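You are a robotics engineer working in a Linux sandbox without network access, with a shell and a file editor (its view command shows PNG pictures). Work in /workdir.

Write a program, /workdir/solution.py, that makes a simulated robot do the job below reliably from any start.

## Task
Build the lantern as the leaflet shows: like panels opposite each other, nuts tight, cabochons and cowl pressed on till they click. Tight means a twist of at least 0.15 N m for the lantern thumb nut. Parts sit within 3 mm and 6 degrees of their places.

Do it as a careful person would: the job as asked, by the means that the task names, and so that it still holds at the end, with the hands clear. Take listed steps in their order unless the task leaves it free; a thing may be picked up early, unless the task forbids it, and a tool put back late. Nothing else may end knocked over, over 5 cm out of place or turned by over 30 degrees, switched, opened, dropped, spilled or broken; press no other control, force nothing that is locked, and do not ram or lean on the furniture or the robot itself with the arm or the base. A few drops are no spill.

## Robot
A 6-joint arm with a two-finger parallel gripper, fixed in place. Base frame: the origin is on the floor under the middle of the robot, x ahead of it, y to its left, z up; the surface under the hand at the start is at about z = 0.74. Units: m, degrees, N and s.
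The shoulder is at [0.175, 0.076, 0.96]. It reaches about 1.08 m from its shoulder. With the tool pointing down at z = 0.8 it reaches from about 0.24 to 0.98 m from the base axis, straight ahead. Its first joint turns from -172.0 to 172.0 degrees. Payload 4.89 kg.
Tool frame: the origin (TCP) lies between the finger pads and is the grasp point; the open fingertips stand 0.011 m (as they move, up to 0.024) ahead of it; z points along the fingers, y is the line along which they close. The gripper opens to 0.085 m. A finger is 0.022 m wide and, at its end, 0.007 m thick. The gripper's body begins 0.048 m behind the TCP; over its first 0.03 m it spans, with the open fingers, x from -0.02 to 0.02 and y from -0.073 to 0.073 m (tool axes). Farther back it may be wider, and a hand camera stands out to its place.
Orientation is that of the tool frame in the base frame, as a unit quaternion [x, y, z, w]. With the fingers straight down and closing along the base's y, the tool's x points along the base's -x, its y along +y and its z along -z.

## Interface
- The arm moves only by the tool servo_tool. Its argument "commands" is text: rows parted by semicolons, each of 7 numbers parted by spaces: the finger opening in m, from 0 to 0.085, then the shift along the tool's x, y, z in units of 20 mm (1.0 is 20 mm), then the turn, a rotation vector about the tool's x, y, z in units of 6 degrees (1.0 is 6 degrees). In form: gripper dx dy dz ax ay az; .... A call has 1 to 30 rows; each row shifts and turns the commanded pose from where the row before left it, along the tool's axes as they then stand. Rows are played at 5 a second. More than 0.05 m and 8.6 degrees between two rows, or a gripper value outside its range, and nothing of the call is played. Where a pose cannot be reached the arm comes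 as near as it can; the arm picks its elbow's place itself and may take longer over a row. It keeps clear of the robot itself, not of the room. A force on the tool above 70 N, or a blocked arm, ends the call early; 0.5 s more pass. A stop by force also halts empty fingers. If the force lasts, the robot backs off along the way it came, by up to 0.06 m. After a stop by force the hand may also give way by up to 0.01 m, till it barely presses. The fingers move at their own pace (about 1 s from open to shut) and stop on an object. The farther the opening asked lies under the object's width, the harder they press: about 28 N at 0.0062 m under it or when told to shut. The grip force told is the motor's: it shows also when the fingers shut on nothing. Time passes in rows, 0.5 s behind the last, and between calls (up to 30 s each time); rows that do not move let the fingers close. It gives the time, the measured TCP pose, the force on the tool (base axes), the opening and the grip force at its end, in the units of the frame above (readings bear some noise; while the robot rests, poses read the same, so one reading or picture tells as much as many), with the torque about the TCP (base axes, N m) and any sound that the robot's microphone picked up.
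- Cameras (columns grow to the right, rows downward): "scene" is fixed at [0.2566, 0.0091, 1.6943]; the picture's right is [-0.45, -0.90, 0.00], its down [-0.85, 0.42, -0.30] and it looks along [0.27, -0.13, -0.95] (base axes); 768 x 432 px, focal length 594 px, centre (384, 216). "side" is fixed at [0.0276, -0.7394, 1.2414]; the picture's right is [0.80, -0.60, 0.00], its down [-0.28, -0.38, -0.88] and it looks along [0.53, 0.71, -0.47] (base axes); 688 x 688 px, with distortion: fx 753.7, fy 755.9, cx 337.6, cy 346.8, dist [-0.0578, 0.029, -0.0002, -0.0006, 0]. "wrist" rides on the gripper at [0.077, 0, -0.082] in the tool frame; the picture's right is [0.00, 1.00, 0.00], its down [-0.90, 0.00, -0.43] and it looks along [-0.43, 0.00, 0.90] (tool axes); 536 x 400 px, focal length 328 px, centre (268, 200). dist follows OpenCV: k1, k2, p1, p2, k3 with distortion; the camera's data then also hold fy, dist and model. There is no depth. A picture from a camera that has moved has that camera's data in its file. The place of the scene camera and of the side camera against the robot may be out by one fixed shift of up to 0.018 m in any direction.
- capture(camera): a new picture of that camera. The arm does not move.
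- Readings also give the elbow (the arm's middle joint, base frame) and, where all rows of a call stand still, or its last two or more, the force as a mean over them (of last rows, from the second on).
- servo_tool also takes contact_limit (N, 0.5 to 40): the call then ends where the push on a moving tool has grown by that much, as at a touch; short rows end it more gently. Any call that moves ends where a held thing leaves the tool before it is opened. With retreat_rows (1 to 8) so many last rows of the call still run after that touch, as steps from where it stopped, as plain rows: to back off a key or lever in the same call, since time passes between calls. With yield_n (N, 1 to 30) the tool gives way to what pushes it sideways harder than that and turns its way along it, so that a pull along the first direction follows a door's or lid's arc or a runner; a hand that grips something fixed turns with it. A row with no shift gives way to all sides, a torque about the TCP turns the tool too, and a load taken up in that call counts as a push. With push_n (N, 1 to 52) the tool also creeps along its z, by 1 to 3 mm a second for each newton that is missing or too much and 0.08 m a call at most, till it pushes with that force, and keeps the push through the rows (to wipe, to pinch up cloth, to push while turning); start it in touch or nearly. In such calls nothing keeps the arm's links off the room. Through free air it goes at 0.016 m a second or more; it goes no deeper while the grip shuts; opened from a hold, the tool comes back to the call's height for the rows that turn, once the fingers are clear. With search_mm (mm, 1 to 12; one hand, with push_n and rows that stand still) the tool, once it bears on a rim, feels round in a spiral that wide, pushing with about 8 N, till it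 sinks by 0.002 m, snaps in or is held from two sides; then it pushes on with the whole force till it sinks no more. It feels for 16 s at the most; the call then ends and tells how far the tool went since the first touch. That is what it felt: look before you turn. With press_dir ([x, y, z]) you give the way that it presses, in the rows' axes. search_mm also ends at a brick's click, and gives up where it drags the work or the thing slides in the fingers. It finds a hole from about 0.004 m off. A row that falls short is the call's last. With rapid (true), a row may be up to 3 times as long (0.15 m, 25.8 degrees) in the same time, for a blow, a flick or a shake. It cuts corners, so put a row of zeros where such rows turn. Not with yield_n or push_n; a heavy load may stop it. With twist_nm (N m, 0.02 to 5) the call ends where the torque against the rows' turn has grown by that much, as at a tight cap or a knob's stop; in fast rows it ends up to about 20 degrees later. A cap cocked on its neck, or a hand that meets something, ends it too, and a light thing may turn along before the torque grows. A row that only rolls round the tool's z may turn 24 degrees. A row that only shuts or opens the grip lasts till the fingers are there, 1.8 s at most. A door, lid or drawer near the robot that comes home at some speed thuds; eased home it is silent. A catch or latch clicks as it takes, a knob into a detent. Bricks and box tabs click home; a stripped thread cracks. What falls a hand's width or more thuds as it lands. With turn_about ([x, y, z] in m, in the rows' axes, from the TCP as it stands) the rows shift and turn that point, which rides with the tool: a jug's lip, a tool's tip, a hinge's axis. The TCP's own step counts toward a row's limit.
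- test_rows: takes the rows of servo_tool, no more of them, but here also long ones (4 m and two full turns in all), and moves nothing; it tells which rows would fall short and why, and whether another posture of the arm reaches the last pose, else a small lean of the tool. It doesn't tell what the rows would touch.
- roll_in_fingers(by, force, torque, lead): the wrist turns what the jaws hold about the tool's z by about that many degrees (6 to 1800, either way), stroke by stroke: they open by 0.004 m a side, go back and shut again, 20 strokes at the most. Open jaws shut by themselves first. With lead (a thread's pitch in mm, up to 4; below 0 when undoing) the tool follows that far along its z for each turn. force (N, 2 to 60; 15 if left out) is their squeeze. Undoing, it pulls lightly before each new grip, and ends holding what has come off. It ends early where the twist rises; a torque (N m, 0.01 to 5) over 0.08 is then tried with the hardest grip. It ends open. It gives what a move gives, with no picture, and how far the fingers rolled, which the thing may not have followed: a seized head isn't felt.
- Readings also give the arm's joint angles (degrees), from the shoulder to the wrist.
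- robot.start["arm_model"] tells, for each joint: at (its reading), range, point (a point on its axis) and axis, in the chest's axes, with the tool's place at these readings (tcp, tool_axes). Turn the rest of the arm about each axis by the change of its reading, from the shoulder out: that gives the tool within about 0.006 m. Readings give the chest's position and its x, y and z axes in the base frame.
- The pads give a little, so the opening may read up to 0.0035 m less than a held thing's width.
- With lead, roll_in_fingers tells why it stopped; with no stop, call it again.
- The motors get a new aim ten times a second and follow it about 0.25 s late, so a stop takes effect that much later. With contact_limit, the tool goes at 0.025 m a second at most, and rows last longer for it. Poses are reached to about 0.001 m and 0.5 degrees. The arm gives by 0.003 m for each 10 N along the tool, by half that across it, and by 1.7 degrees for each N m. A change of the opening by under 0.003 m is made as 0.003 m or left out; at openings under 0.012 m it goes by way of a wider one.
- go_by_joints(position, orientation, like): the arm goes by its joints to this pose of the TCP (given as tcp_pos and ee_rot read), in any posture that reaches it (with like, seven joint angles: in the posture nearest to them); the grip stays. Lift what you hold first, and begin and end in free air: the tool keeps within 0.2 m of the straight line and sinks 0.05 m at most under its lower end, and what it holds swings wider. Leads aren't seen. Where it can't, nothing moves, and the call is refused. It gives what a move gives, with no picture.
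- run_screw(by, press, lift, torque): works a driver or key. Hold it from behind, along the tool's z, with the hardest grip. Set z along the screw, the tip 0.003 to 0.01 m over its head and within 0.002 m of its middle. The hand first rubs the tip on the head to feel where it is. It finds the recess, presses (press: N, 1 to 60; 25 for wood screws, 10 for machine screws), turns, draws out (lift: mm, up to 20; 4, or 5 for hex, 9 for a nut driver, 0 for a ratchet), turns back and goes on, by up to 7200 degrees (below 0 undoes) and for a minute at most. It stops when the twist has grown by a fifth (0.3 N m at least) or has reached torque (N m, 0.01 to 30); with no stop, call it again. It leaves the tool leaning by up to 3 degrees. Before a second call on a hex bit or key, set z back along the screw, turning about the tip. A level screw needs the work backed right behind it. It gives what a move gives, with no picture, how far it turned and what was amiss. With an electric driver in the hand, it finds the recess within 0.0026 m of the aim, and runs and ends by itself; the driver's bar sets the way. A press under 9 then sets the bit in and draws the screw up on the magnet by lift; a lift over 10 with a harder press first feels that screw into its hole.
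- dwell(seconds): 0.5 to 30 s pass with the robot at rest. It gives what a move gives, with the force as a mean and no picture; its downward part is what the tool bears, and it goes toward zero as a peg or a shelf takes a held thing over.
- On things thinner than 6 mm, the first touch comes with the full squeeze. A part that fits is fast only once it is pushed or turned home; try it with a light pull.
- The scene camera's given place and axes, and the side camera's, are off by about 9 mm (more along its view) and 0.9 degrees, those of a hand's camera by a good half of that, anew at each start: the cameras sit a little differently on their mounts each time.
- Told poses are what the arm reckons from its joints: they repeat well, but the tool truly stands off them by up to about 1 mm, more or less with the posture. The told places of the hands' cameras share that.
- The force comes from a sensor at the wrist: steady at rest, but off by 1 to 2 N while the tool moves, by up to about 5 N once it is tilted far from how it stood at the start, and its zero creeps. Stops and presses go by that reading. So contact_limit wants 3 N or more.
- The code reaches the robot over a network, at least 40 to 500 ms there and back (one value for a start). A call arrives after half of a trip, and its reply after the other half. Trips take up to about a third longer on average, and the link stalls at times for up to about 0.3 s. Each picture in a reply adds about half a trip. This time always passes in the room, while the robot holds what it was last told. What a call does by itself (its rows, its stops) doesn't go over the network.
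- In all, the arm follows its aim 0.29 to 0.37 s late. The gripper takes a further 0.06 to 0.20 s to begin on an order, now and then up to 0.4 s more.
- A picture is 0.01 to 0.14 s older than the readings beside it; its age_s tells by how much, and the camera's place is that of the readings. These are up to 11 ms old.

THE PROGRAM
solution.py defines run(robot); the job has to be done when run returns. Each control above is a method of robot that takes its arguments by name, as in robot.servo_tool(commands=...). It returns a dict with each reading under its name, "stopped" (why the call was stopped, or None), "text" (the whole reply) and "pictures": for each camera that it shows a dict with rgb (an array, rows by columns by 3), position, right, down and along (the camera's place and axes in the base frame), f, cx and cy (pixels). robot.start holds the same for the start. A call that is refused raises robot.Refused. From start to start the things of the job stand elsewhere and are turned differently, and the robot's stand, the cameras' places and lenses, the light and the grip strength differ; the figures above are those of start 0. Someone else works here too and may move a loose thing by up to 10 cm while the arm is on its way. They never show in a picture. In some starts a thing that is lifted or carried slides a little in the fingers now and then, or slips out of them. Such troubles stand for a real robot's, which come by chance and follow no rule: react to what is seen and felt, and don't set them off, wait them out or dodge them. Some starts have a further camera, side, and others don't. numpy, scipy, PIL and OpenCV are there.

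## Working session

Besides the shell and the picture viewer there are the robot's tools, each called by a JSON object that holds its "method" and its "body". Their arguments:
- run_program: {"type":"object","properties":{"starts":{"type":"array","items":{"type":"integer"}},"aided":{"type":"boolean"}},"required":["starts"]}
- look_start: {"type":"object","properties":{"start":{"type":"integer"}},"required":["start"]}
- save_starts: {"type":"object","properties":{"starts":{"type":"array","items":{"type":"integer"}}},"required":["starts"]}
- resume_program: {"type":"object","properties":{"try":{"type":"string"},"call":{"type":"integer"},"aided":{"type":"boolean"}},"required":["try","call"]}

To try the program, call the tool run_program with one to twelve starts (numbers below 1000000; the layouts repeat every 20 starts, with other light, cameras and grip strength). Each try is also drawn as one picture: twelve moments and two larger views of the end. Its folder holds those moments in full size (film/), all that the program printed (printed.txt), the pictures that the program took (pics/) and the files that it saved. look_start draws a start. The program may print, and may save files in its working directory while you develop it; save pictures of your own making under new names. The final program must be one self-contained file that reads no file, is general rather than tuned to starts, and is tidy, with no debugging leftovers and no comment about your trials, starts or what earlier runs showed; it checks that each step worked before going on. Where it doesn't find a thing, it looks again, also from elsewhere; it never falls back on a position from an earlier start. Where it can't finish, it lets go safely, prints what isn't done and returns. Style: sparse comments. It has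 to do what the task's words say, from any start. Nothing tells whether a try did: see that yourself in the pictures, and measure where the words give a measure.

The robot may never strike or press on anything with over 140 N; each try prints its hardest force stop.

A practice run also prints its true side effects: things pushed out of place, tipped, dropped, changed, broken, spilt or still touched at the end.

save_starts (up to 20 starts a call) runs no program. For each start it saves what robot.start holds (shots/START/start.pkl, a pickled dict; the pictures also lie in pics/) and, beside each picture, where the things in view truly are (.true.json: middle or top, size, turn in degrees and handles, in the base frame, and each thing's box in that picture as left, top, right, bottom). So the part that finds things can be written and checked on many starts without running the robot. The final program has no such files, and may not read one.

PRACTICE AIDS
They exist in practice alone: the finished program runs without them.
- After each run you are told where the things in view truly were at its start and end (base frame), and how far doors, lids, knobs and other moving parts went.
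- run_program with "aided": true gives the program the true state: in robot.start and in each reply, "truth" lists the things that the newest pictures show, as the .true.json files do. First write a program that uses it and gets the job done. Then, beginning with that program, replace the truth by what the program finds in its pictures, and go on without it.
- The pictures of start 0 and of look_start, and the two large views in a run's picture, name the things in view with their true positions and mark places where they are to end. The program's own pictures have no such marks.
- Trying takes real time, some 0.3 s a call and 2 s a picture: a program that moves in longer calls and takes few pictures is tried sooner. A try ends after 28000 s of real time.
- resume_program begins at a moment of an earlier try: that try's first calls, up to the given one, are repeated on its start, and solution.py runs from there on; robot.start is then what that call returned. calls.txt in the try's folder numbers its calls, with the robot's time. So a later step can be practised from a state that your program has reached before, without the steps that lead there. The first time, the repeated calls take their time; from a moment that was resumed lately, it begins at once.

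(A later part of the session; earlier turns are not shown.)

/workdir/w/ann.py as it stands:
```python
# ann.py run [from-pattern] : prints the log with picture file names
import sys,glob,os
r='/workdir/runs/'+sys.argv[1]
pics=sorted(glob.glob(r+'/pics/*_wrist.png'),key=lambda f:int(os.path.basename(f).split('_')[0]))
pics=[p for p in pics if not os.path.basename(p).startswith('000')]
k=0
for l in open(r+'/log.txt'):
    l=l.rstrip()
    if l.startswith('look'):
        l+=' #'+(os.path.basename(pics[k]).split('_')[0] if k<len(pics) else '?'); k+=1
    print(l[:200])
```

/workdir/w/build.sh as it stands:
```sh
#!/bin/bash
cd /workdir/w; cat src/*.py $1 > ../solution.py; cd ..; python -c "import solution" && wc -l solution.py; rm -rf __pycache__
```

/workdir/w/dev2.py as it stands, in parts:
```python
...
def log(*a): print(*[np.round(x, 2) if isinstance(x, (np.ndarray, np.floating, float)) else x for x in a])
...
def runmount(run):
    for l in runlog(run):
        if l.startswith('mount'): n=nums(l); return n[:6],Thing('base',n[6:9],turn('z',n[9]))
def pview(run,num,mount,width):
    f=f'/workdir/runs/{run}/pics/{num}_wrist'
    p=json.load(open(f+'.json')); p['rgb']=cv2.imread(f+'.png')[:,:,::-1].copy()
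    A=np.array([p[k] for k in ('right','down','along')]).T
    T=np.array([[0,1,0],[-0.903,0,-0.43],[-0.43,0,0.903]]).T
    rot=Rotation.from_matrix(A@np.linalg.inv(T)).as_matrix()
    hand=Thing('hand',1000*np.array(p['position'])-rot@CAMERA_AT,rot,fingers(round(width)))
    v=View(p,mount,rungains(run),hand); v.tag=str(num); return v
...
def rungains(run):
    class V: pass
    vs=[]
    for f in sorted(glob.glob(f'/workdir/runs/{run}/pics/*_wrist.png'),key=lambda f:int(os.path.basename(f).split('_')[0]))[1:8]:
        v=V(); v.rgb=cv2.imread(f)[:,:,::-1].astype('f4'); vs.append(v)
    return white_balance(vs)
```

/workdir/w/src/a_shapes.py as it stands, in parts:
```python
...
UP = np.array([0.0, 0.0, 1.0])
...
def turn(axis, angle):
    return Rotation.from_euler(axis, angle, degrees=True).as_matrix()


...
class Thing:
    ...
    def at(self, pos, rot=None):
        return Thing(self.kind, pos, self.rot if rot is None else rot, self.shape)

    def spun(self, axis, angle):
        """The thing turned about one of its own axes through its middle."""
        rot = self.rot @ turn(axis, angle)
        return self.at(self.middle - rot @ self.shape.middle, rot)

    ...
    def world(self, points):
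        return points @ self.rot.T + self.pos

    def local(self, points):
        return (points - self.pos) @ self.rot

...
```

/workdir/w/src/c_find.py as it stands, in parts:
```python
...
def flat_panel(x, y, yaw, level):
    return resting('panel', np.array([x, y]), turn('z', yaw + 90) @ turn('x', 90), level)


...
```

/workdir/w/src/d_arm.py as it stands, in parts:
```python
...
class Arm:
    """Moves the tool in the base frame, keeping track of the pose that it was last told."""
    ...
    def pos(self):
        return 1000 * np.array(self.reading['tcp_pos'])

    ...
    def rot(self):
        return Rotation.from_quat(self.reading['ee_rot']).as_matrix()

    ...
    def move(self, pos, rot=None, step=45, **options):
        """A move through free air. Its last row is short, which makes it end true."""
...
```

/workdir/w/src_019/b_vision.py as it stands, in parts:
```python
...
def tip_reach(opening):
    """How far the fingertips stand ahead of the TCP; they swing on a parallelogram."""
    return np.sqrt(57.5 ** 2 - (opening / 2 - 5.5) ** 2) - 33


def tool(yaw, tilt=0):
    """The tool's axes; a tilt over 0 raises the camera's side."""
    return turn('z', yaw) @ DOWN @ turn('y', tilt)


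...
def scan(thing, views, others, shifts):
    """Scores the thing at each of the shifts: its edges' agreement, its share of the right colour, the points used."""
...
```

```bash
cd /workdir/w && cat ../runs/026_start28/log.txt
```

```text
look 85.2
look 85.2
look 85.2
  found panel [545.46 194.73 741.81] 90 0.85 True
look 85.2
look 85.2
look 85.2
  close look [545.68 153.32 742.19] 89.89 [-0.  1.  0.] 0.85
look 85.2
look 85.2
look 85.2
  front (np.float64(442.0), np.float64(0.0))
  plan table 740.45 True 60 [545.68 153.32 742.19] [545.68 153.32  90.26] [462.5 228.    0. ] [0. 0. 0. 0. 0. 0. 0. 0. 0. 0. 0. 0. 0. 0.]
  slide 14 14 45.0
  MISSED [ 2.22 -0.82 -1.1 ] [-0.4 -0.2 -0.9]
  pushed 6 {} [-82.62  74.7   -0.3 ] [ 2.  -1.1  6.8]  
look 84.8
look 84.8
look 84.8
  close look [461.05 225.65 742.17] 89.34 [0.   1.   0.01] 0.8
look 84.8
look 84.8
look 84.8
  front (np.float64(442.0), np.float64(-0.0))
  plan table 740.45 True 60 [461.05 225.65 742.17] [461.05 225.65   9.85] [462.5 228.    0. ] [0. 0. 0.]
  slide 3 3 -0.0
  pushed 6 {} [2.72 2.56 0.17] [-1.4  0.2  6.7]  
look 84.8
look 84.8
look 84.8
  close look [461.1 226.6 741.7] 89.79 [-0. -1.  0.] 0.81
look 84.8
look 84.8
look 84.8
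  front (np.float64(442.0), np.float64(-0.0))
  plan table 740.45 True 60 [461.1 226.6 741.7] [461.1  226.6  187.74] [462.5 228.  180. ] [0. 0. 0.]
  slide 3 3 -0.0
  pushed 6 {} [2.34 1.36 0.09] [-0.8  0.5  6.2]  
look 85.2
look 85.2
look 85.2
  close look [461.45 227.27 741.9 ] 89.59 [0.   1.   0.01] 0.81
look 85.2
look 85.2
look 85.2
  front (np.float64(442.0), np.float64(-0.0))
  plan table 740.45 True 60 [461.45 227.27 741.9 ] [461.45 227.27   6.76] [462.5 228.    0. ] [0. 0. 0.]
  slide 3 3 -0.0
  pushed 6 {} [ 1.04  0.38 -0.1 ] [-1.3  0.3  4.9]  
look 84.8
look 84.8
look 84.8
  close look [461.95 227.78 741.84] 89.86 [0. 1. 0.] 0.8
look 84.8
look 84.8
look 84.8
  front (np.float64(442.0), np.float64(-0.0))
  plan table 740.45 True 60 [461.95 227.78 741.84] [461.95 227.78   6.26] [462.5 228.   -0. ] [0. 0. 0.]
  slide 3 3 -0.0
  pushed 6 {} [ 1.67  0.19 -0.32] [-1.4  0.6  5.5]  
look 85.2
look 85.2
look 85.2
  close look [461.72 227.71 741.81] 89.84 [ 0. -1.  0.] 0.8
look 85.2
look 85.2
look 85.2
  front (np.float64(442.0), np.float64(-0.0))
  plan table 740.45 True 60 [461.72 227.71 741.81] [461.72 227.71 186.04] [462.5 228.  180. ] [0. 0. 0.]
  slide 3 3 -0.0
  pushed 6 {} [ 0.83  0.69 -0.23] [-0.4  0.2  5.1]  
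look 85.2
look 85.2
look 85.2
  close look [462.14 227.65 742.01] 89.41 [0.01 1.   0.01] 0.8
look 85.2
look 85.2
look 85.2
  front (np.float64(442.0), np.float64(-0.0))
  plan table 740.45 True 60 [462.14 227.65 742.01] [462.14 227.65   5.77] [462.5 228.   -0. ] [0. 0. 0.]
  slide 3 3 -0.0
  pushed 6 {} [ 1.78  0.67 -0.22] [-2.1  0.7  7.1]  
look 84.8
look 84.8
look 84.8
  close look [462.09 227.68 741.93] 89.77 [0. 1. 0.] 0.8
look 84.8
look 84.8
look 84.8
  front (np.float64(442.0), np.float64(-0.0))
  plan table 740.45 True 60 [462.09 227.68 741.93] [462.09 227.68   5.81] [462.5 228.   -0. ] [0. 0. 0.]
  slide 3 3 -0.0
  pushed 6 {} [ 0.73  0.85 -0.11] [-0.7  0.7  5.5]  
SETBACK the panel would not stand upright 1139.1 [462.5 228.5 782.3] 43.6
look 84.8
look 84.8
look 84.8
  close look [462.84 227.58 742.01] 89.71 [-0.01 -1.    0.01] 0.81
look 84.8
look 84.8
look 84.8
  front (np.float64(442.0), np.float64(-0.0))
  plan table 740.45 True 60 [462.84 227.58 742.01] [462.84 227.58   4.47] [462.5 228.   -0. ] [0. 0. 0.]
  slide 3 3 -0.0
  pushed 6 {} [0.24 0.95 0.17] [-1.3 -1.1  6.7]  
look 84.8
look 84.8
look 84.8
  close look [461.59 225.85 741.62] 89.8 [0.01 1.   0.  ] 0.8
look 84.8
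look 84.8
look 84.8
  front (np.float64(442.0), np.float64(-0.0))
  plan table 740.45 True 60 [461.59 225.85 741.62] [461.59 225.85   4.12] [462.5 228.   -0. ] [0. 0. 0.]
  slide 3 3 -0.0
  pushed 6 {} [1.53 2.56 0.29] [-1.4 -0.1  7.7]  
look 85.2
look 85.2
look 85.2
  close look [463.61 227.04 742.15] 89.26 [0.   1.   0.01] 0.8
look 85.2
look 85.2
look 85.2
  front (np.float64(442.0), np.float64(-0.0))
  plan table 740.45 True 60 [463.61 227.04 742.15] [463.61 227.04   3.15] [462.5 228.   -0. ] [0. 0.]
  slide 2 2 -0.0
  pushed 6 {} [-0.96  2.1   0.19] [-1.1  1.6  7.8]  
look 85.2
look 85.2
look 85.2
  close look [463.64 226.83 742.22] 89.58 [-0.01 -1.    0.01] 0.8
look 85.2
look 85.2
look 85.2
  front (np.float64(442.0), np.float64(-0.0))
  plan table 740.45 True 60 [463.64 226.83 742.22] [463.64 226.83 183.01] [462.5 228.  180. ] [0. 0.]
  slide 2 2 -0.0
  pushed 6 {} [-0.48  0.94 -0.41] [ 1.2 -1.4  8.3]  
look 85.2
look 85.2
look 85.2
  close look [462.37 227.63 741.92] 89.67 [0.   1.   0.01] 0.8
look 85.2
look 85.2
look 85.2
  front (np.float64(442.0), np.float64(-0.0))
  plan table 740.45 True 60 [462.37 227.63 741.92] [462.37 227.63   2.39] [462.5 228.    0. ] [0. 0.]
  slide 2 2 -0.0
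  pushed 6 {} [ 1.41 -0.27 -0.44] [-0.5  0.4  8.7]  
look 85.2
look 85.2
look 85.2
  close look [462.37 227.83 741.94] 89.86 [-0.01  1.    0.  ] 0.8
look 85.2
look 85.2
look 85.2
  front (np.float64(442.0), np.float64(-0.0))
  plan table 740.45 True 60 [462.37 227.83 741.94] [462.37 227.83   2.3 ] [462.5 228.    0. ] [0. 0.]
  slide 2 2 -0.0
  pushed 6 {} [-0.74  0.42 -0.42] [-1.2  1.2  5.9]  
look 84.8
look 84.8
look 84.8
  close look [462.6  227.92 741.84] 89.91 [-0.01  1.    0.  ] 0.81
look 84.8
look 84.8
look 84.8
  front (np.float64(442.0), np.float64(-0.0))
  plan table 740.45 True 60 [462.6  227.92 741.84] [462.6  227.92   2.13] [462.5 228.   -0. ] [0. 0.]
  slide 2 2 -0.0
  pushed 6 {} [ 0.44  0.21 -0.3 ] [-0.3  0.1  8.5]  
look 84.8
look 84.8
look 84.8
  close look [462.13 227.72 742.34] 89.52 [0.   1.   0.01] 0.8
look 84.8
look 84.8
look 84.8
  front (np.float64(442.0), np.float64(-0.0))
  plan table 740.45 True 60 [462.13 227.72 742.34] [462.13 227.72   2.  ] [462.5 228.    0. ] [0. 0.]
  slide 2 2 -0.0
  pushed 6 {} [ 0.97  0.42 -0.31] [-1.2  0.4  6.5]  
SETBACK the panel would not stand upright 1600.4 [462.7 228.3 781.7] 44.8
look 84.8
look 84.8
look 84.8
  close look [462.39 227.9  742.16] 89.99 [-0.01  1.    0.  ] 0.8
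look 84.8
look 84.8
look 84.8
  front (np.float64(442.0), np.float64(-0.0))
  plan table 740.45 True 60 [462.39 227.9  742.16] [462.39 227.9    1.79] [462.5 228.    0. ] [0. 0.]
  slide 2 2 -0.0
  pushed 6 {} [ 0.77  0.63 -0.22] [-1.5  0.6  6.8]  
look 84.8
look 84.8
look 84.8
  close look [462.41 227.85 742.09] 89.78 [0. 1. 0.] 0.8
look 84.8
look 84.8
look 84.8
  front (np.float64(442.0), np.float64(-0.0))
  plan table 740.45 True 60 [462.41 227.85 742.09] [462.41 227.85   1.63] [462.5 228.   -0. ] [0. 0.]
  slide 2 2 -0.0
  pushed 6 {} [-0.32  0.49 -0.23] [-1.3  0.6  6.3]  
look 84.8
look 84.8
look 84.8
  close look [462.6  227.78 741.55] 89.97 [ 0. -1.  0.] 0.8
look 84.8
look 84.8
look 84.8
  front (np.float64(442.0), np.float64(-0.0))
  plan table 740.45 True 60 [462.6  227.78 741.55] [462.6  227.78   1.44] [462.5 228.   -0. ] [0. 0.]
  slide 2 2 -0.0
  pushed 6 {} [-0.02  0.29 -0.3 ] [-1.5 -0.3  6.3]  
look 84.8
look 84.8
look 84.8
  close look [462.67 228.05 742.06] 89.61 [-0.01 -1.    0.01] 0.8
look 84.8
look 84.8
look 84.8
  front (np.float64(442.0), np.float64(-0.0))
  plan table 740.45 True 60 [462.67 228.05 742.06] [462.67 228.05   1.28] [462.5 228.   -0. ] [0. 0.]
  slide 2 2 -0.0
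  pushed 6 {} [ 0.71 -0.26 -0.34] [0.1 0.2 8.7]  
look 84.8
look 84.8
look 84.8
  close look [462.35 227.88 741.91] 89.7 [0.01 1.   0.01] 0.8
look 84.8
look 84.8
look 84.8
  front (np.float64(442.0), np.float64(-0.0))
  plan table 740.45 True 60 [462.35 227.88 741.91] [462.35 227.88   0.96] [462.5 228.    0. ] [0. 0.]
  slide 2 2 -0.0
  pushed 6 {} [ 0.45 -0.58 -0.22] [-1.8 -0.1  6.9]  
look 84.8
look 84.8
look 84.8
  close look [462.46 228.01 742.15] 89.92 [-0.01  1.    0.  ] 0.8
look 84.8
look 84.8
look 84.8
  front (np.float64(442.0), np.float64(-0.0))
  plan table 740.45 True 60 [462.46 228.01 742.15] [462.46 228.01   0.83] [462.5 228.   -0. ] [0. 0.]
  slide 2 2 -0.0
  pushed 6 {} [-0.36  0.47 -0.3 ] [-1.8 -0.1  6.8]  
look 84.8
look 84.8
look 84.8
  close look [462.73 228.   742.14] 89.7 [0.   1.   0.01] 0.8
look 84.8
look 84.8
look 84.8
  front (np.float64(442.0), np.float64(-0.0))
  plan table 740.45 True 60 [462.73 228.   742.14] [462.73 228.     0.88] [462.5 228.    0. ] [0. 0.]
  slide 2 2 -0.0
  pushed 6 {} [ 1.22  0.7  -0.5 ] [0.7 0.6 8.1]  
look 85.2
look 85.2
look 85.2
  close look [462.66 227.36 742.05] 89.99 [-0.01 -1.    0.  ] 0.8
look 85.2
look 85.2
look 85.2
  front (np.float64(442.0), np.float64(-0.0))
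  plan table 740.45 True 60 [462.66 227.36 742.05] [462.66 227.36   0.78] [462.5 228.   -0. ] [0. 0.]
  slide 2 2 -0.0
  pushed 6 {} [ 0.35  0.34 -0.3 ] [-1.4 -0.5  7. ]  
SETBACK the panel would not stand upright 2057.4 [463.3 228.  782.1] 44.0
look 84.8
look 84.8
look 84.8
  close look [462.65 227.36 742.41] 89.29 [0.   1.   0.01] 0.8
look 84.8
look 84.8
look 84.8
  front (np.float64(442.0), np.float64(-0.0))
  plan table 740.45 True 60 [462.65 227.36 742.41] [462.65 227.36   0.67] [462.5 228.    0. ] [0. 0.]
  slide 2 2 -0.0
  pushed 6 {} [-0.19  1.21  0.41] [ 1.1 -0.2  7.7]  
SETBACK stopped in row 3: the held thing left the tool; the commanded pose is now the measured one 2117.8 [462.  228.7 781.5] 44.0
look 85.2
look 85.2
look 85.2
  close look [463.32 227.7  741.88] 89.64 [0.02 1.   0.01] 0.8
  scoop [431.7  227.65 753.48] 11 -88.73 36 44.65
  scooped None 2.0 [2.2 0.9 2.7] [-0.4   0.12  1.13]
  held [ 0.    0.   84.12] 2.0 27.7
look 1.2
  lantern [ 703.19 -262.36  754.45] 61.17 [-0.57 -0.18] -0.02 0.69
  over [ -0.01  -0.24 108.33] [-118.83    0.  ]
  lowered 19.2 [ 0.29 -0.12] [ 0.8  0.3 -0.5] stopped in row 29: the force on the tool changed b
look 1.2
  pushed 8 {'search_mm': 3} [ 0.19  1.48 -0.5 ] [ 7.3 -2.7  6.8]  
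  lowered 18.8 [ 0.1 -0.1] [ 2.3  0.  -0.9] stopped in row 3: the force on the tool changed by
look 1.2
  pushed 8 {'search_mm': 3} [ 2.  -2.5  0.1] [-0.5  1.8 -0.1]  stopped in row 8: it sank and bears again, or is held from t
  lowered 18.8 [0.1 0.2] [ 0.   0.8 -0.6] stopped in row 3: the force on the tool changed by
look 1.2
  pushed 8 {'search_mm': 3} [-2.6  1.5 -0. ] [ 1.7  0.4 -1.8]  stopped in row 8: it sank and bears again, or is held from t
look 1.2
look 60.4
  lantern [ 703.31 -262.79  754.45] 61.53 [ 0.12 -0.44] 0.36 0.7
  in place -1.0 0.65 0.64
```

```bash
cd /workdir/w && export OMP_NUM_THREADS=1 OPENBLAS_NUM_THREADS=1; tail -22 ../runs/025_start46/calls.txt | cut -c1-260 | head -12; cat > t32.py <<'E'
exec(open('/workdir/w/dev2.py').read())
mount,base=runmount('019_start46')
run='023_start46'; fs=sorted(glob.glob(f'../runs/{run}/pics/*_wrist.png'))[-5:]
import functools
g=rungains('019_start46'); rungains=lambda r:g
for f,w in zip(fs,(26.5,26.5,26.5,1.6,1.2)):
    v=pview(run,os.path.basename(f).split('_')[0],mount,w)
    print(f,v.hand.pos.round(1),v.hand.rot[:,2].round(2))
    best=[]
    for a in range(0,50,3):
        p=flat_panel(522.3,112.3,177,758.5); 
        p=p.spun('z',180*(p.rot[2,1]<0)); p=p.at(p.pos,p.rot@turn('x',-a))
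        sh=np.array([(x,0,0) for x in np.arange(-12,25,0.5)])
        e=scan(p,[v],[],sh)[0]; best.append((e.max().round(2),a,sh[e.argmax()][0],p.at(p.pos+sh[e.argmax()])))
    for e,a,s,p in sorted(best,key=lambda b:-b[0])[:2]:
        lip=v.hand.local(p.world(83*UP)); print('   ',e,a,s,'lip in hand',lip.round(1),'depth',round(tip_reach(w)-lip[2],1))
E
python t32.py; cat > e4.py <<'E'
r = robot.test_rows(commands='0.085 0 0 -1 0 0 0; 0.085 25 0 0 0 0 0; 0.085 0 5 0 0 0 0')
log({k: v for k, v in r.items() if k != 'pictures'})
r = robot.test_rows(commands='0.085 0 0 -1 0 0 0')
log({k: v for k, v in r.items() if k != 'pictures'})
log(arm.pos, robot.start.get('arm_model'))
E
python mkx.py 019_start46 9 e4.py && ./build.sh x_res.py
```

```text
282 593.1 s servo_tool
283 593.2 s capture
284 596.1 s servo_tool
285 596.1 s capture
286 619.2 s servo_tool
287 619.3 s capture
288 620.2 s servo_tool
289 621.0 s servo_tool
290 622.1 s servo_tool
291 623.2 s servo_tool
292 624.2 s servo_tool
293 625.3 s servo_tool
../runs/023_start46/pics/280_wrist.png [462.4 114.9 795.7] [ 0.71 -0.04 -0.71]
    0.8 0 0.5 lip in hand [  0.7 -12.4  39.3] depth -15.3
    0.53 30 2.5 lip in hand [ 0.7 26.2 19.2] depth 4.8
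../runs/023_start46/pics/282_wrist.png [483.6 113.8 774.6] [ 0.71 -0.04 -0.71]
    0.74 0 1.0 lip in hand [  0.7 -12.2   9.7] depth 14.2
    0.47 27 3.5 lip in hand [ 0.7 22.6 -8.8] depth 32.8
../runs/023_start46/pics/284_wrist.png [507.1 112.7 833. ] [ 0.7  -0.04 -0.71]
    0.78 42 6.0 lip in hand [  0.8 -12.2  13.7] depth 10.3
    0.51 45 1.0 lip in hand [  0.5 -11.4  10.1] depth 13.9
../runs/023_start46/pics/286_wrist.png [498.1 113.1 824.2] [ 0.71 -0.04 -0.71]
    0.7 42 6.5 lip in hand [ 0.8  0.6 14.2] depth 10.1
    0.5 45 2.5 lip in hand [ 0.6  2.2 11.3] depth 13.1
../runs/023_start46/pics/289_wrist.png [497.4 113.5 883.4] [ 0. -0. -1.]
    0.22 30 7.0 lip in hand [ 0.7  1.1 82.8] depth -58.5
    0.22 48 -9.5 lip in hand [-0.3  1.1 62.6] depth -38.3
1818 solution.py
```

{"method": "resume_program", "body": {"try": "019_start46", "call": 217}}

```text
start 46: the program ran to its end; ended at 397 s after 2 calls; force stops 0; side effects: none; picture: runs/027_start46/film.png
truly, at the start (base frame, m): lantern base middle [0.657, -0.122, 0.796], turned 119.0 degrees; grooved post middle [0.689, 0.183, 0.788], turned -94.0 degrees; grooved post middle [0.686, 0.129, 0.788], turned -94.0 degrees; grooved post middle [0.682, 0.075, 0.788], turned -94.0 degrees; grooved post middle [0.679, 0.021, 0.788], turned -94.0 degrees; brass lantern panel middle [0.538, 0.168, 0.785], turned -94.0 degrees; brass lantern panel middle [0.601, 0.05, 0.785], turned -94.0 degrees; copper lantern panel middle [0.531, 0.054, 0.785], turned -94.0 degrees; copper lantern panel middle [0.608, 0.164, 0.785], turned -94.0 degrees; candle cup middle [0.642, -0.438, 0.754], turned -90.0 degrees; tea light middle [0.72, -0.438, 0.762], turned -90.0 degrees; lantern roof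 middle [0.688, -0.312, 0.765], turned -90.0 degrees; lantern thumb nut middle [0.578, -0.264, 0.761], turned -90.0 degrees; resin cabochon middle [0.512, -0.315, 0.762], turned -90.0 degrees; lantern thumb nut middle [0.52, -0.466, 0.761], turned 175.0 degrees; resin cabochon middle [0.512, -0.362, 0.762], turned -90.0 degrees
truly, at the end (base frame, m): lantern base middle [0.657, -0.122, 0.796], turned 119.0 degrees; grooved post middle [0.718, -0.139, 0.794], turned -61.0 degrees; grooved post middle [0.64, -0.183, 0.794], turned -61.0 degrees; grooved post middle [0.596, -0.104, 0.794], turned -59.0 degrees; grooved post middle [0.674, -0.06, 0.794], turned -61.0 degrees; brass lantern panel middle [0.617, -0.143, 0.795], turned -61.0 degrees; brass lantern panel middle [0.696, -0.099, 0.795], turned -61.0 degrees; copper lantern panel middle [0.634, -0.082, 0.795], turned -151.0 degrees; copper lantern panel middle [0.678, 0.073, 0.759], turned -106.0 degrees; candle cup middle [0.657, -0.121, 0.776], turned -90.0 degrees; tea light middle [0.657, -0.121, 0.786], turned -92.0 degrees; lantern roof middle [0.688, -0.312, 0.765], turned -90.0 degrees; lantern thumb nut middle [0.578, -0.264, 0.761], turned -90.0 degrees; resin cabochon middle [0.512, -0.315, 0.762], turned -90.0 degrees; lantern thumb nut middle [0.52, -0.466, 0.761], turned 175.0 degrees; resin cabochon middle [0.512, -0.362, 0.762], turned -90.0 degrees
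```

```bash
cd /workdir/w && cat ../runs/027_start46/log.txt
```

```text
{'stopped': None, 'text': 'every row is in reach', 'every row is in reach': ''}
{'stopped': None, 'text': 'every row is in reach', 'every row is in reach': ''}
[638.2  21.8 925. ] {'at': [-0.16, -6.57, 0.0, 106.12, 99.55, 89.99, -0.16], 'range': [[-170.0, 170.0], [-95.0, 112.0], [0.0, 0.0], [2.0, 164.0], [-66.0, 273.0], [-170.0, 170.0], [-175.0, 175.0]], 'point': [[0.06, 0.0, 0.0], [0.0604, 0.138, 0.0], [0.0604, 0.138, 0.0], [0.0114, 0.0071, 0.4222], [0.3979, 0.006, 0.3572], [0.3983, 0.133, 0.3572], [0.4983, 0.1328, 0.2572]], 'axis': [[0.0, 0.0, 1.0], [0.0028, 1.0, 0.0], [0.0, 0.0, 0.0], [0.0028, 1.0, 0.0], [-0.0028, -1.0, 0.0], [-1.0, 0.0028, 0.0], [0.0, 0.0001, -1.0]], 'slides': [False, False, False, False, False, False, False], 'tcp': [0.4983, 0.1328, 0.1151], 'tool_axes': [[-1.0, 0.0, 0.0], [0.0, 1.0, 0.0001], [0.0, 0.0001, -1.0]]}
```

```bash
cd /workdir/w && export OMP_NUM_THREADS=1 OPENBLAS_NUM_THREADS=1; cat > e4.py <<'E'
def test(*poses):
    p, r, rows = arm.pos, arm.rot, []
    for pos, rot in poses:
        rows.append(np.r_[(np.array(pos) - p) @ r / 20, Rotation.from_matrix(r.T @ rot).as_rotvec(degrees=True) / 6]); p, r = np.array(pos, float), rot
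    return robot.test_rows(commands=';'.join('0.04 ' + ' '.join(f'{x:.4f}' for x in row) for row in rows))['text']
arm.move([500, 0, 950], tool(0))
log(test(([150, 0, 900], tool(0))))
log(test(([245, 300, 921], tool(0, -25)), ([245, -40, 921], tool(0, -25))))
for yaw in (0, 90, -90, 150):
    log('yaw', yaw)
    for x in (340, 320, 300, 280, 260, 240):
        log(x, ''.join('.' if 'every' in test(([500, y, 765], tool(yaw)), ([x, y, 765], tool(yaw))) else '#' for y in range(-400, 401, 50)))
for yaw in (-90, 90):
    log('scoop', yaw)
    rot = tool(yaw) @ turn('x', yaw / 2)
    for x in (430, 380, 330, 280, 230, 200):
        log(x, ''.join('.' if 'every' in test(([500, y, 850], tool(yaw)), ([500, y, 850], rot), ([x, y, 755], rot)) else '#' for y in range(-400, 401, 50)))
E
python mkx.py 019_start46 9 e4.py && ./build.sh x_res.py
```

```text
1830 solution.py
```

{"method": "resume_program", "body": {"try": "019_start46", "call": 217}}

```text
start 46: the program ran to its end; ended at 438 s after 615 calls; force stops 0; side effects: none; picture: runs/028_start46/film.png
truly, at the start (base frame, m): lantern base middle [0.657, -0.122, 0.796], turned 119.0 degrees; grooved post middle [0.689, 0.183, 0.788], turned -94.0 degrees; grooved post middle [0.686, 0.129, 0.788], turned -94.0 degrees; grooved post middle [0.682, 0.075, 0.788], turned -94.0 degrees; grooved post middle [0.679, 0.021, 0.788], turned -94.0 degrees; brass lantern panel middle [0.538, 0.168, 0.785], turned -94.0 degrees; brass lantern panel middle [0.601, 0.05, 0.785], turned -94.0 degrees; copper lantern panel middle [0.531, 0.054, 0.785], turned -94.0 degrees; copper lantern panel middle [0.608, 0.164, 0.785], turned -94.0 degrees; candle cup middle [0.642, -0.438, 0.754], turned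 -90.0 degrees; tea light middle [0.72, -0.438, 0.762], turned -90.0 degrees; lantern roof middle [0.688, -0.312, 0.765], turned -90.0 degrees; lantern thumb nut middle [0.578, -0.264, 0.761], turned -90.0 degrees; resin cabochon middle [0.512, -0.315, 0.762], turned -90.0 degrees; lantern thumb nut middle [0.52, -0.466, 0.761], turned 175.0 degrees; resin cabochon middle [0.512, -0.362, 0.762], turned -90.0 degrees
truly, at the end (base frame, m): lantern base middle [0.657, -0.122, 0.796], turned 119.0 degrees; grooved post middle [0.718, -0.139, 0.794], turned -61.0 degrees; grooved post middle [0.64, -0.183, 0.794], turned -61.0 degrees; grooved post middle [0.596, -0.104, 0.794], turned -59.0 degrees; grooved post middle [0.674, -0.06, 0.794], turned -61.0 degrees; brass lantern panel middle [0.617, -0.143, 0.795], turned -61.0 degrees; brass lantern panel middle [0.696, -0.099, 0.795], turned -61.0 degrees; copper lantern panel middle [0.634, -0.082, 0.795], turned -151.0 degrees; copper lantern panel middle [0.678, 0.073, 0.759], turned -106.0 degrees; candle cup middle [0.657, -0.121, 0.776], turned -90.0 degrees; tea light middle [0.657, -0.121, 0.786], turned -92.0 degrees; lantern roof middle [0.688, -0.312, 0.765], turned -90.0 degrees; lantern thumb nut middle [0.578, -0.264, 0.761], turned -90.0 degrees; resin cabochon middle [0.512, -0.315, 0.762], turned -90.0 degrees; lantern thumb nut middle [0.52, -0.466, 0.761], turned 175.0 degrees; resin cabochon middle [0.512, -0.362, 0.762], turned -90.0 degrees
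```

```bash
cd /workdir/w && cat ../runs/028_start46/log.txt
```

```text
would fall short: row 1 (row 1: the arm would meet the robot's body; short by 0.105 m and 0.0 degrees; no clear posture reaches the last pose from here)
would fall short: row 2 (row 2: the arm would meet the robot's body; short by 0.326 m and 0.0 degrees; no clear posture reaches the last pose from here)
yaw 0
340 .................
320 .......###.......
300 ......#####......
280 .....#######.....
260 .....#######.....
240 ....#########....
yaw 90
340 .................
320 .......###.......
300 ......#####......
280 .....#######.....
260 .....#######.....
240 ....#########....
yaw -90
340 .................
320 .......###.......
300 ......#####......
280 .....#######.....
260 .....#######.....
240 ....#########....
yaw 150
340 #########........
320 ##########.......
300 ###########......
280 ############.....
260 ############.....
240 #############....
scoop -90
430 .....#######.....
380 ....#########....
330 ...###########...
280 ...###########...
230 ##############...
200 ##############...
scoop 90
430 .....#######.....
380 #...#########....
330 ##############...
280 ##############...
230 ##############...
200 ##############...
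```

```bash
cd /workdir/w && export OMP_NUM_THREADS=1 OPENBLAS_NUM_THREADS=1; cat > x_b.py <<'E'


def run(robot):
    arm = Arm(robot)
    def test(*poses):
        p, r, rows = arm.pos, arm.rot, []
        for pos, rot in poses:
            rows.append(np.r_[(np.array(pos) - p) @ r / 20, Rotation.from_matrix(r.T @ rot).as_rotvec(degrees=True) / 6]); p, r = np.array(pos, float), rot
        t = robot.test_rows(commands=';'.join('0.04 ' + ' '.join(f'{x:.4f}' for x in row) for row in rows))['text']
        if 'every' in t: return '.'
        k = t.split(':')[2].split(';')[0]
        if k not in why: why.append(k); log(len(why) - 1, t)
        return str(why.index(k))
    why = []
    arm.move([500, 0, 1000], tool(0))
    for x in (340, 300, 260):
        log(x, ''.join(test(([500, y, 765], tool(0)), ([x, y, 765], tool(0))) for y in range(-300, 301, 100)))
    for yaw in (-90, 90):
        log('scoop', yaw)
        rot = tool(yaw) @ turn('x', yaw / 2)
        for x in (280, 230):
            log(x, ''.join(test(([500, y, 850], tool(yaw)), ([x, y, 900], tool(yaw)), ([x - 22, y, 900], rot), ([x - 22, y, 777], rot), ([x, y, 755], rot)) for y in (-600, -550, -500, -450, -400, -350, -300, 300, 350, 400, 450)))
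E
./build.sh x_b.py
```

```text
1823 solution.py
```

{"method": "run_program", "body": {"starts": [0,2]}}

```text
start 0: the program ran to its end; ended at 21 s after 66 calls; force stops 0; side effects: none; picture: runs/029_start0/film.png
truly, at the start (base frame, m): lantern base middle [0.491, -0.146, 0.796], turned -90.0 degrees; grooved post middle [0.556, 0.196, 0.788], turned -90.0 degrees; grooved post middle [0.556, 0.142, 0.788], turned -90.0 degrees; grooved post middle [0.556, 0.088, 0.788], turned -90.0 degrees; grooved post middle [0.556, 0.034, 0.788], turned -90.0 degrees; brass lantern panel middle [0.406, 0.172, 0.785], turned -90.0 degrees; brass lantern panel middle [0.476, 0.058, 0.785], turned -90.0 degrees; copper lantern panel middle [0.406, 0.058, 0.785], turned -90.0 degrees; copper lantern panel middle [0.476, 0.172, 0.785], turned -90.0 degrees; candle cup middle [0.492, -0.438, 0.754], turned -90.0 degrees; tea light middle [0.554, -0.412, 0.762], turned 173.0 degrees; lantern roof middle [0.538, -0.312, 0.765], turned -90.0 degrees; lantern thumb nut middle [0.5, -0.03, 0.747], turned 95.0 degrees; resin cabochon middle [0.392, -0.307, 0.762], turned 124.0 degrees; lantern thumb nut middle [0.428, -0.318, 0.761], turned -90.0 degrees; resin cabochon middle [0.362, -0.362, 0.762], turned -90.0 degrees
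truly, at the end (base frame, m): lantern base middle [0.491, -0.146, 0.796], turned -90.0 degrees; grooved post middle [0.556, 0.196, 0.788], turned -90.0 degrees; grooved post middle [0.556, 0.142, 0.788], turned -90.0 degrees; grooved post middle [0.556, 0.088, 0.788], turned -90.0 degrees; grooved post middle [0.556, 0.034, 0.788], turned -90.0 degrees; brass lantern panel middle [0.406, 0.172, 0.785], turned -90.0 degrees; brass lantern panel middle [0.476, 0.058, 0.785], turned -90.0 degrees; copper lantern panel middle [0.406, 0.058, 0.785], turned -90.0 degrees; copper lantern panel middle [0.476, 0.172, 0.785], turned -90.0 degrees; candle cup middle [0.492, -0.438, 0.754], turned -90.0 degrees; tea light middle [0.554, -0.412, 0.762], turned 173.0 degrees; lantern roof middle [0.538, -0.312, 0.765], turned -90.0 degrees; lantern thumb nut middle [0.5, -0.03, 0.747], turned 95.0 degrees; resin cabochon middle [0.392, -0.307, 0.762], turned 124.0 degrees; lantern thumb nut middle [0.428, -0.318, 0.761], turned -90.0 degrees; resin cabochon middle [0.362, -0.362, 0.762], turned -90.0 degrees

start 2: the program ran to its end; ended at 22 s after 66 calls; force stops 0; side effects: none; picture: runs/029_start2/film.png
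truly, at the start (base frame, m): lantern base middle [0.548, -0.101, 0.796], turned 177.0 degrees; grooved post middle [0.606, 0.196, 0.788], turned -90.0 degrees; grooved post middle [0.606, 0.142, 0.788], turned -90.0 degrees; grooved post middle [0.606, 0.088, 0.788], turned -90.0 degrees; grooved post middle [0.606, 0.034, 0.788], turned -90.0 degrees; brass lantern panel middle [0.456, 0.172, 0.785], turned -90.0 degrees; brass lantern panel middle [0.526, 0.058, 0.785], turned -90.0 degrees; copper lantern panel middle [0.456, 0.058, 0.785], turned -90.0 degrees; copper lantern panel middle [0.526, 0.172, 0.785], turned -90.0 degrees; candle cup middle [0.542, -0.438, 0.754], turned -90.0 degrees; tea light middle [0.612, -0.464, 0.762], turned -25.0 degrees; lantern roof middle [0.588, -0.312, 0.765], turned -90.0 degrees; lantern thumb nut middle [0.473, -0.206, 0.747], turned 40.0 degrees; resin cabochon middle [0.412, -0.315, 0.762], turned -90.0 degrees; lantern thumb nut middle [0.478, -0.318, 0.761], turned -90.0 degrees; resin cabochon middle [0.412, -0.362, 0.762], turned -90.0 degrees
truly, at the end (base frame, m): lantern base middle [0.548, -0.101, 0.796], turned 177.0 degrees; grooved post middle [0.606, 0.196, 0.788], turned -90.0 degrees; grooved post middle [0.606, 0.142, 0.788], turned -90.0 degrees; grooved post middle [0.606, 0.088, 0.788], turned -90.0 degrees; grooved post middle [0.606, 0.034, 0.788], turned -90.0 degrees; brass lantern panel middle [0.456, 0.172, 0.785], turned -90.0 degrees; brass lantern panel middle [0.526, 0.058, 0.785], turned -90.0 degrees; copper lantern panel middle [0.456, 0.058, 0.785], turned -90.0 degrees; copper lantern panel middle [0.526, 0.172, 0.785], turned -90.0 degrees; candle cup middle [0.542, -0.438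, 0.754], turned -90.0 degrees; tea light middle [0.612, -0.464, 0.762], turned -25.0 degrees; lantern roof middle [0.588, -0.312, 0.765], turned -90.0 degrees; lantern thumb nut middle [0.473, -0.206, 0.747], turned 40.0 degrees; resin cabochon middle [0.412, -0.315, 0.762], turned -90.0 degrees; lantern thumb nut middle [0.478, -0.318, 0.761], turned -90.0 degrees; resin cabochon middle [0.412, -0.362, 0.762], turned -90.0 degrees
```

```bash
cd /workdir/w && cat ../runs/029_start*/log.txt
```

```text
340 .......
0 would fall short: row 2 (row 2: the arm would meet the robot's body; short by 0.016 m and 0.0 degrees; no clear posture reaches the last pose from here; it does with the tool turned by [-15.0, 0.0, 0.0] degrees about the base axes)
300 ..000..
260 ..000..
scoop -90
280 .....00....
230 ...0000....
scoop 90
1 would fall short: row 3, 4, 5 (row 3: joint 6 at its end (1 is at the shoulder); short by 0.019 m and 36.0 degrees; another posture of the arm reaches the last pose)
280 1111111....
230 1111111....
340 .......
0 would fall short: row 2 (row 2: the arm would meet the robot's body; short by 0.015 m and 0.0 degrees; no clear posture reaches the last pose from here; it does with the tool turned by [-15.0, 0.0, 0.0] degrees about the base axes)
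300 ..000..
260 ..000..
scoop -90
280 .....00....
230 ...0000....
scoop 90
1 would fall short: row 3, 4, 5 (row 3: joint 6 at its end (1 is at the shoulder); short by 0.019 m and 36.0 degrees; another posture of the arm reaches the last pose)
280 1111111....
230 1111111....
```

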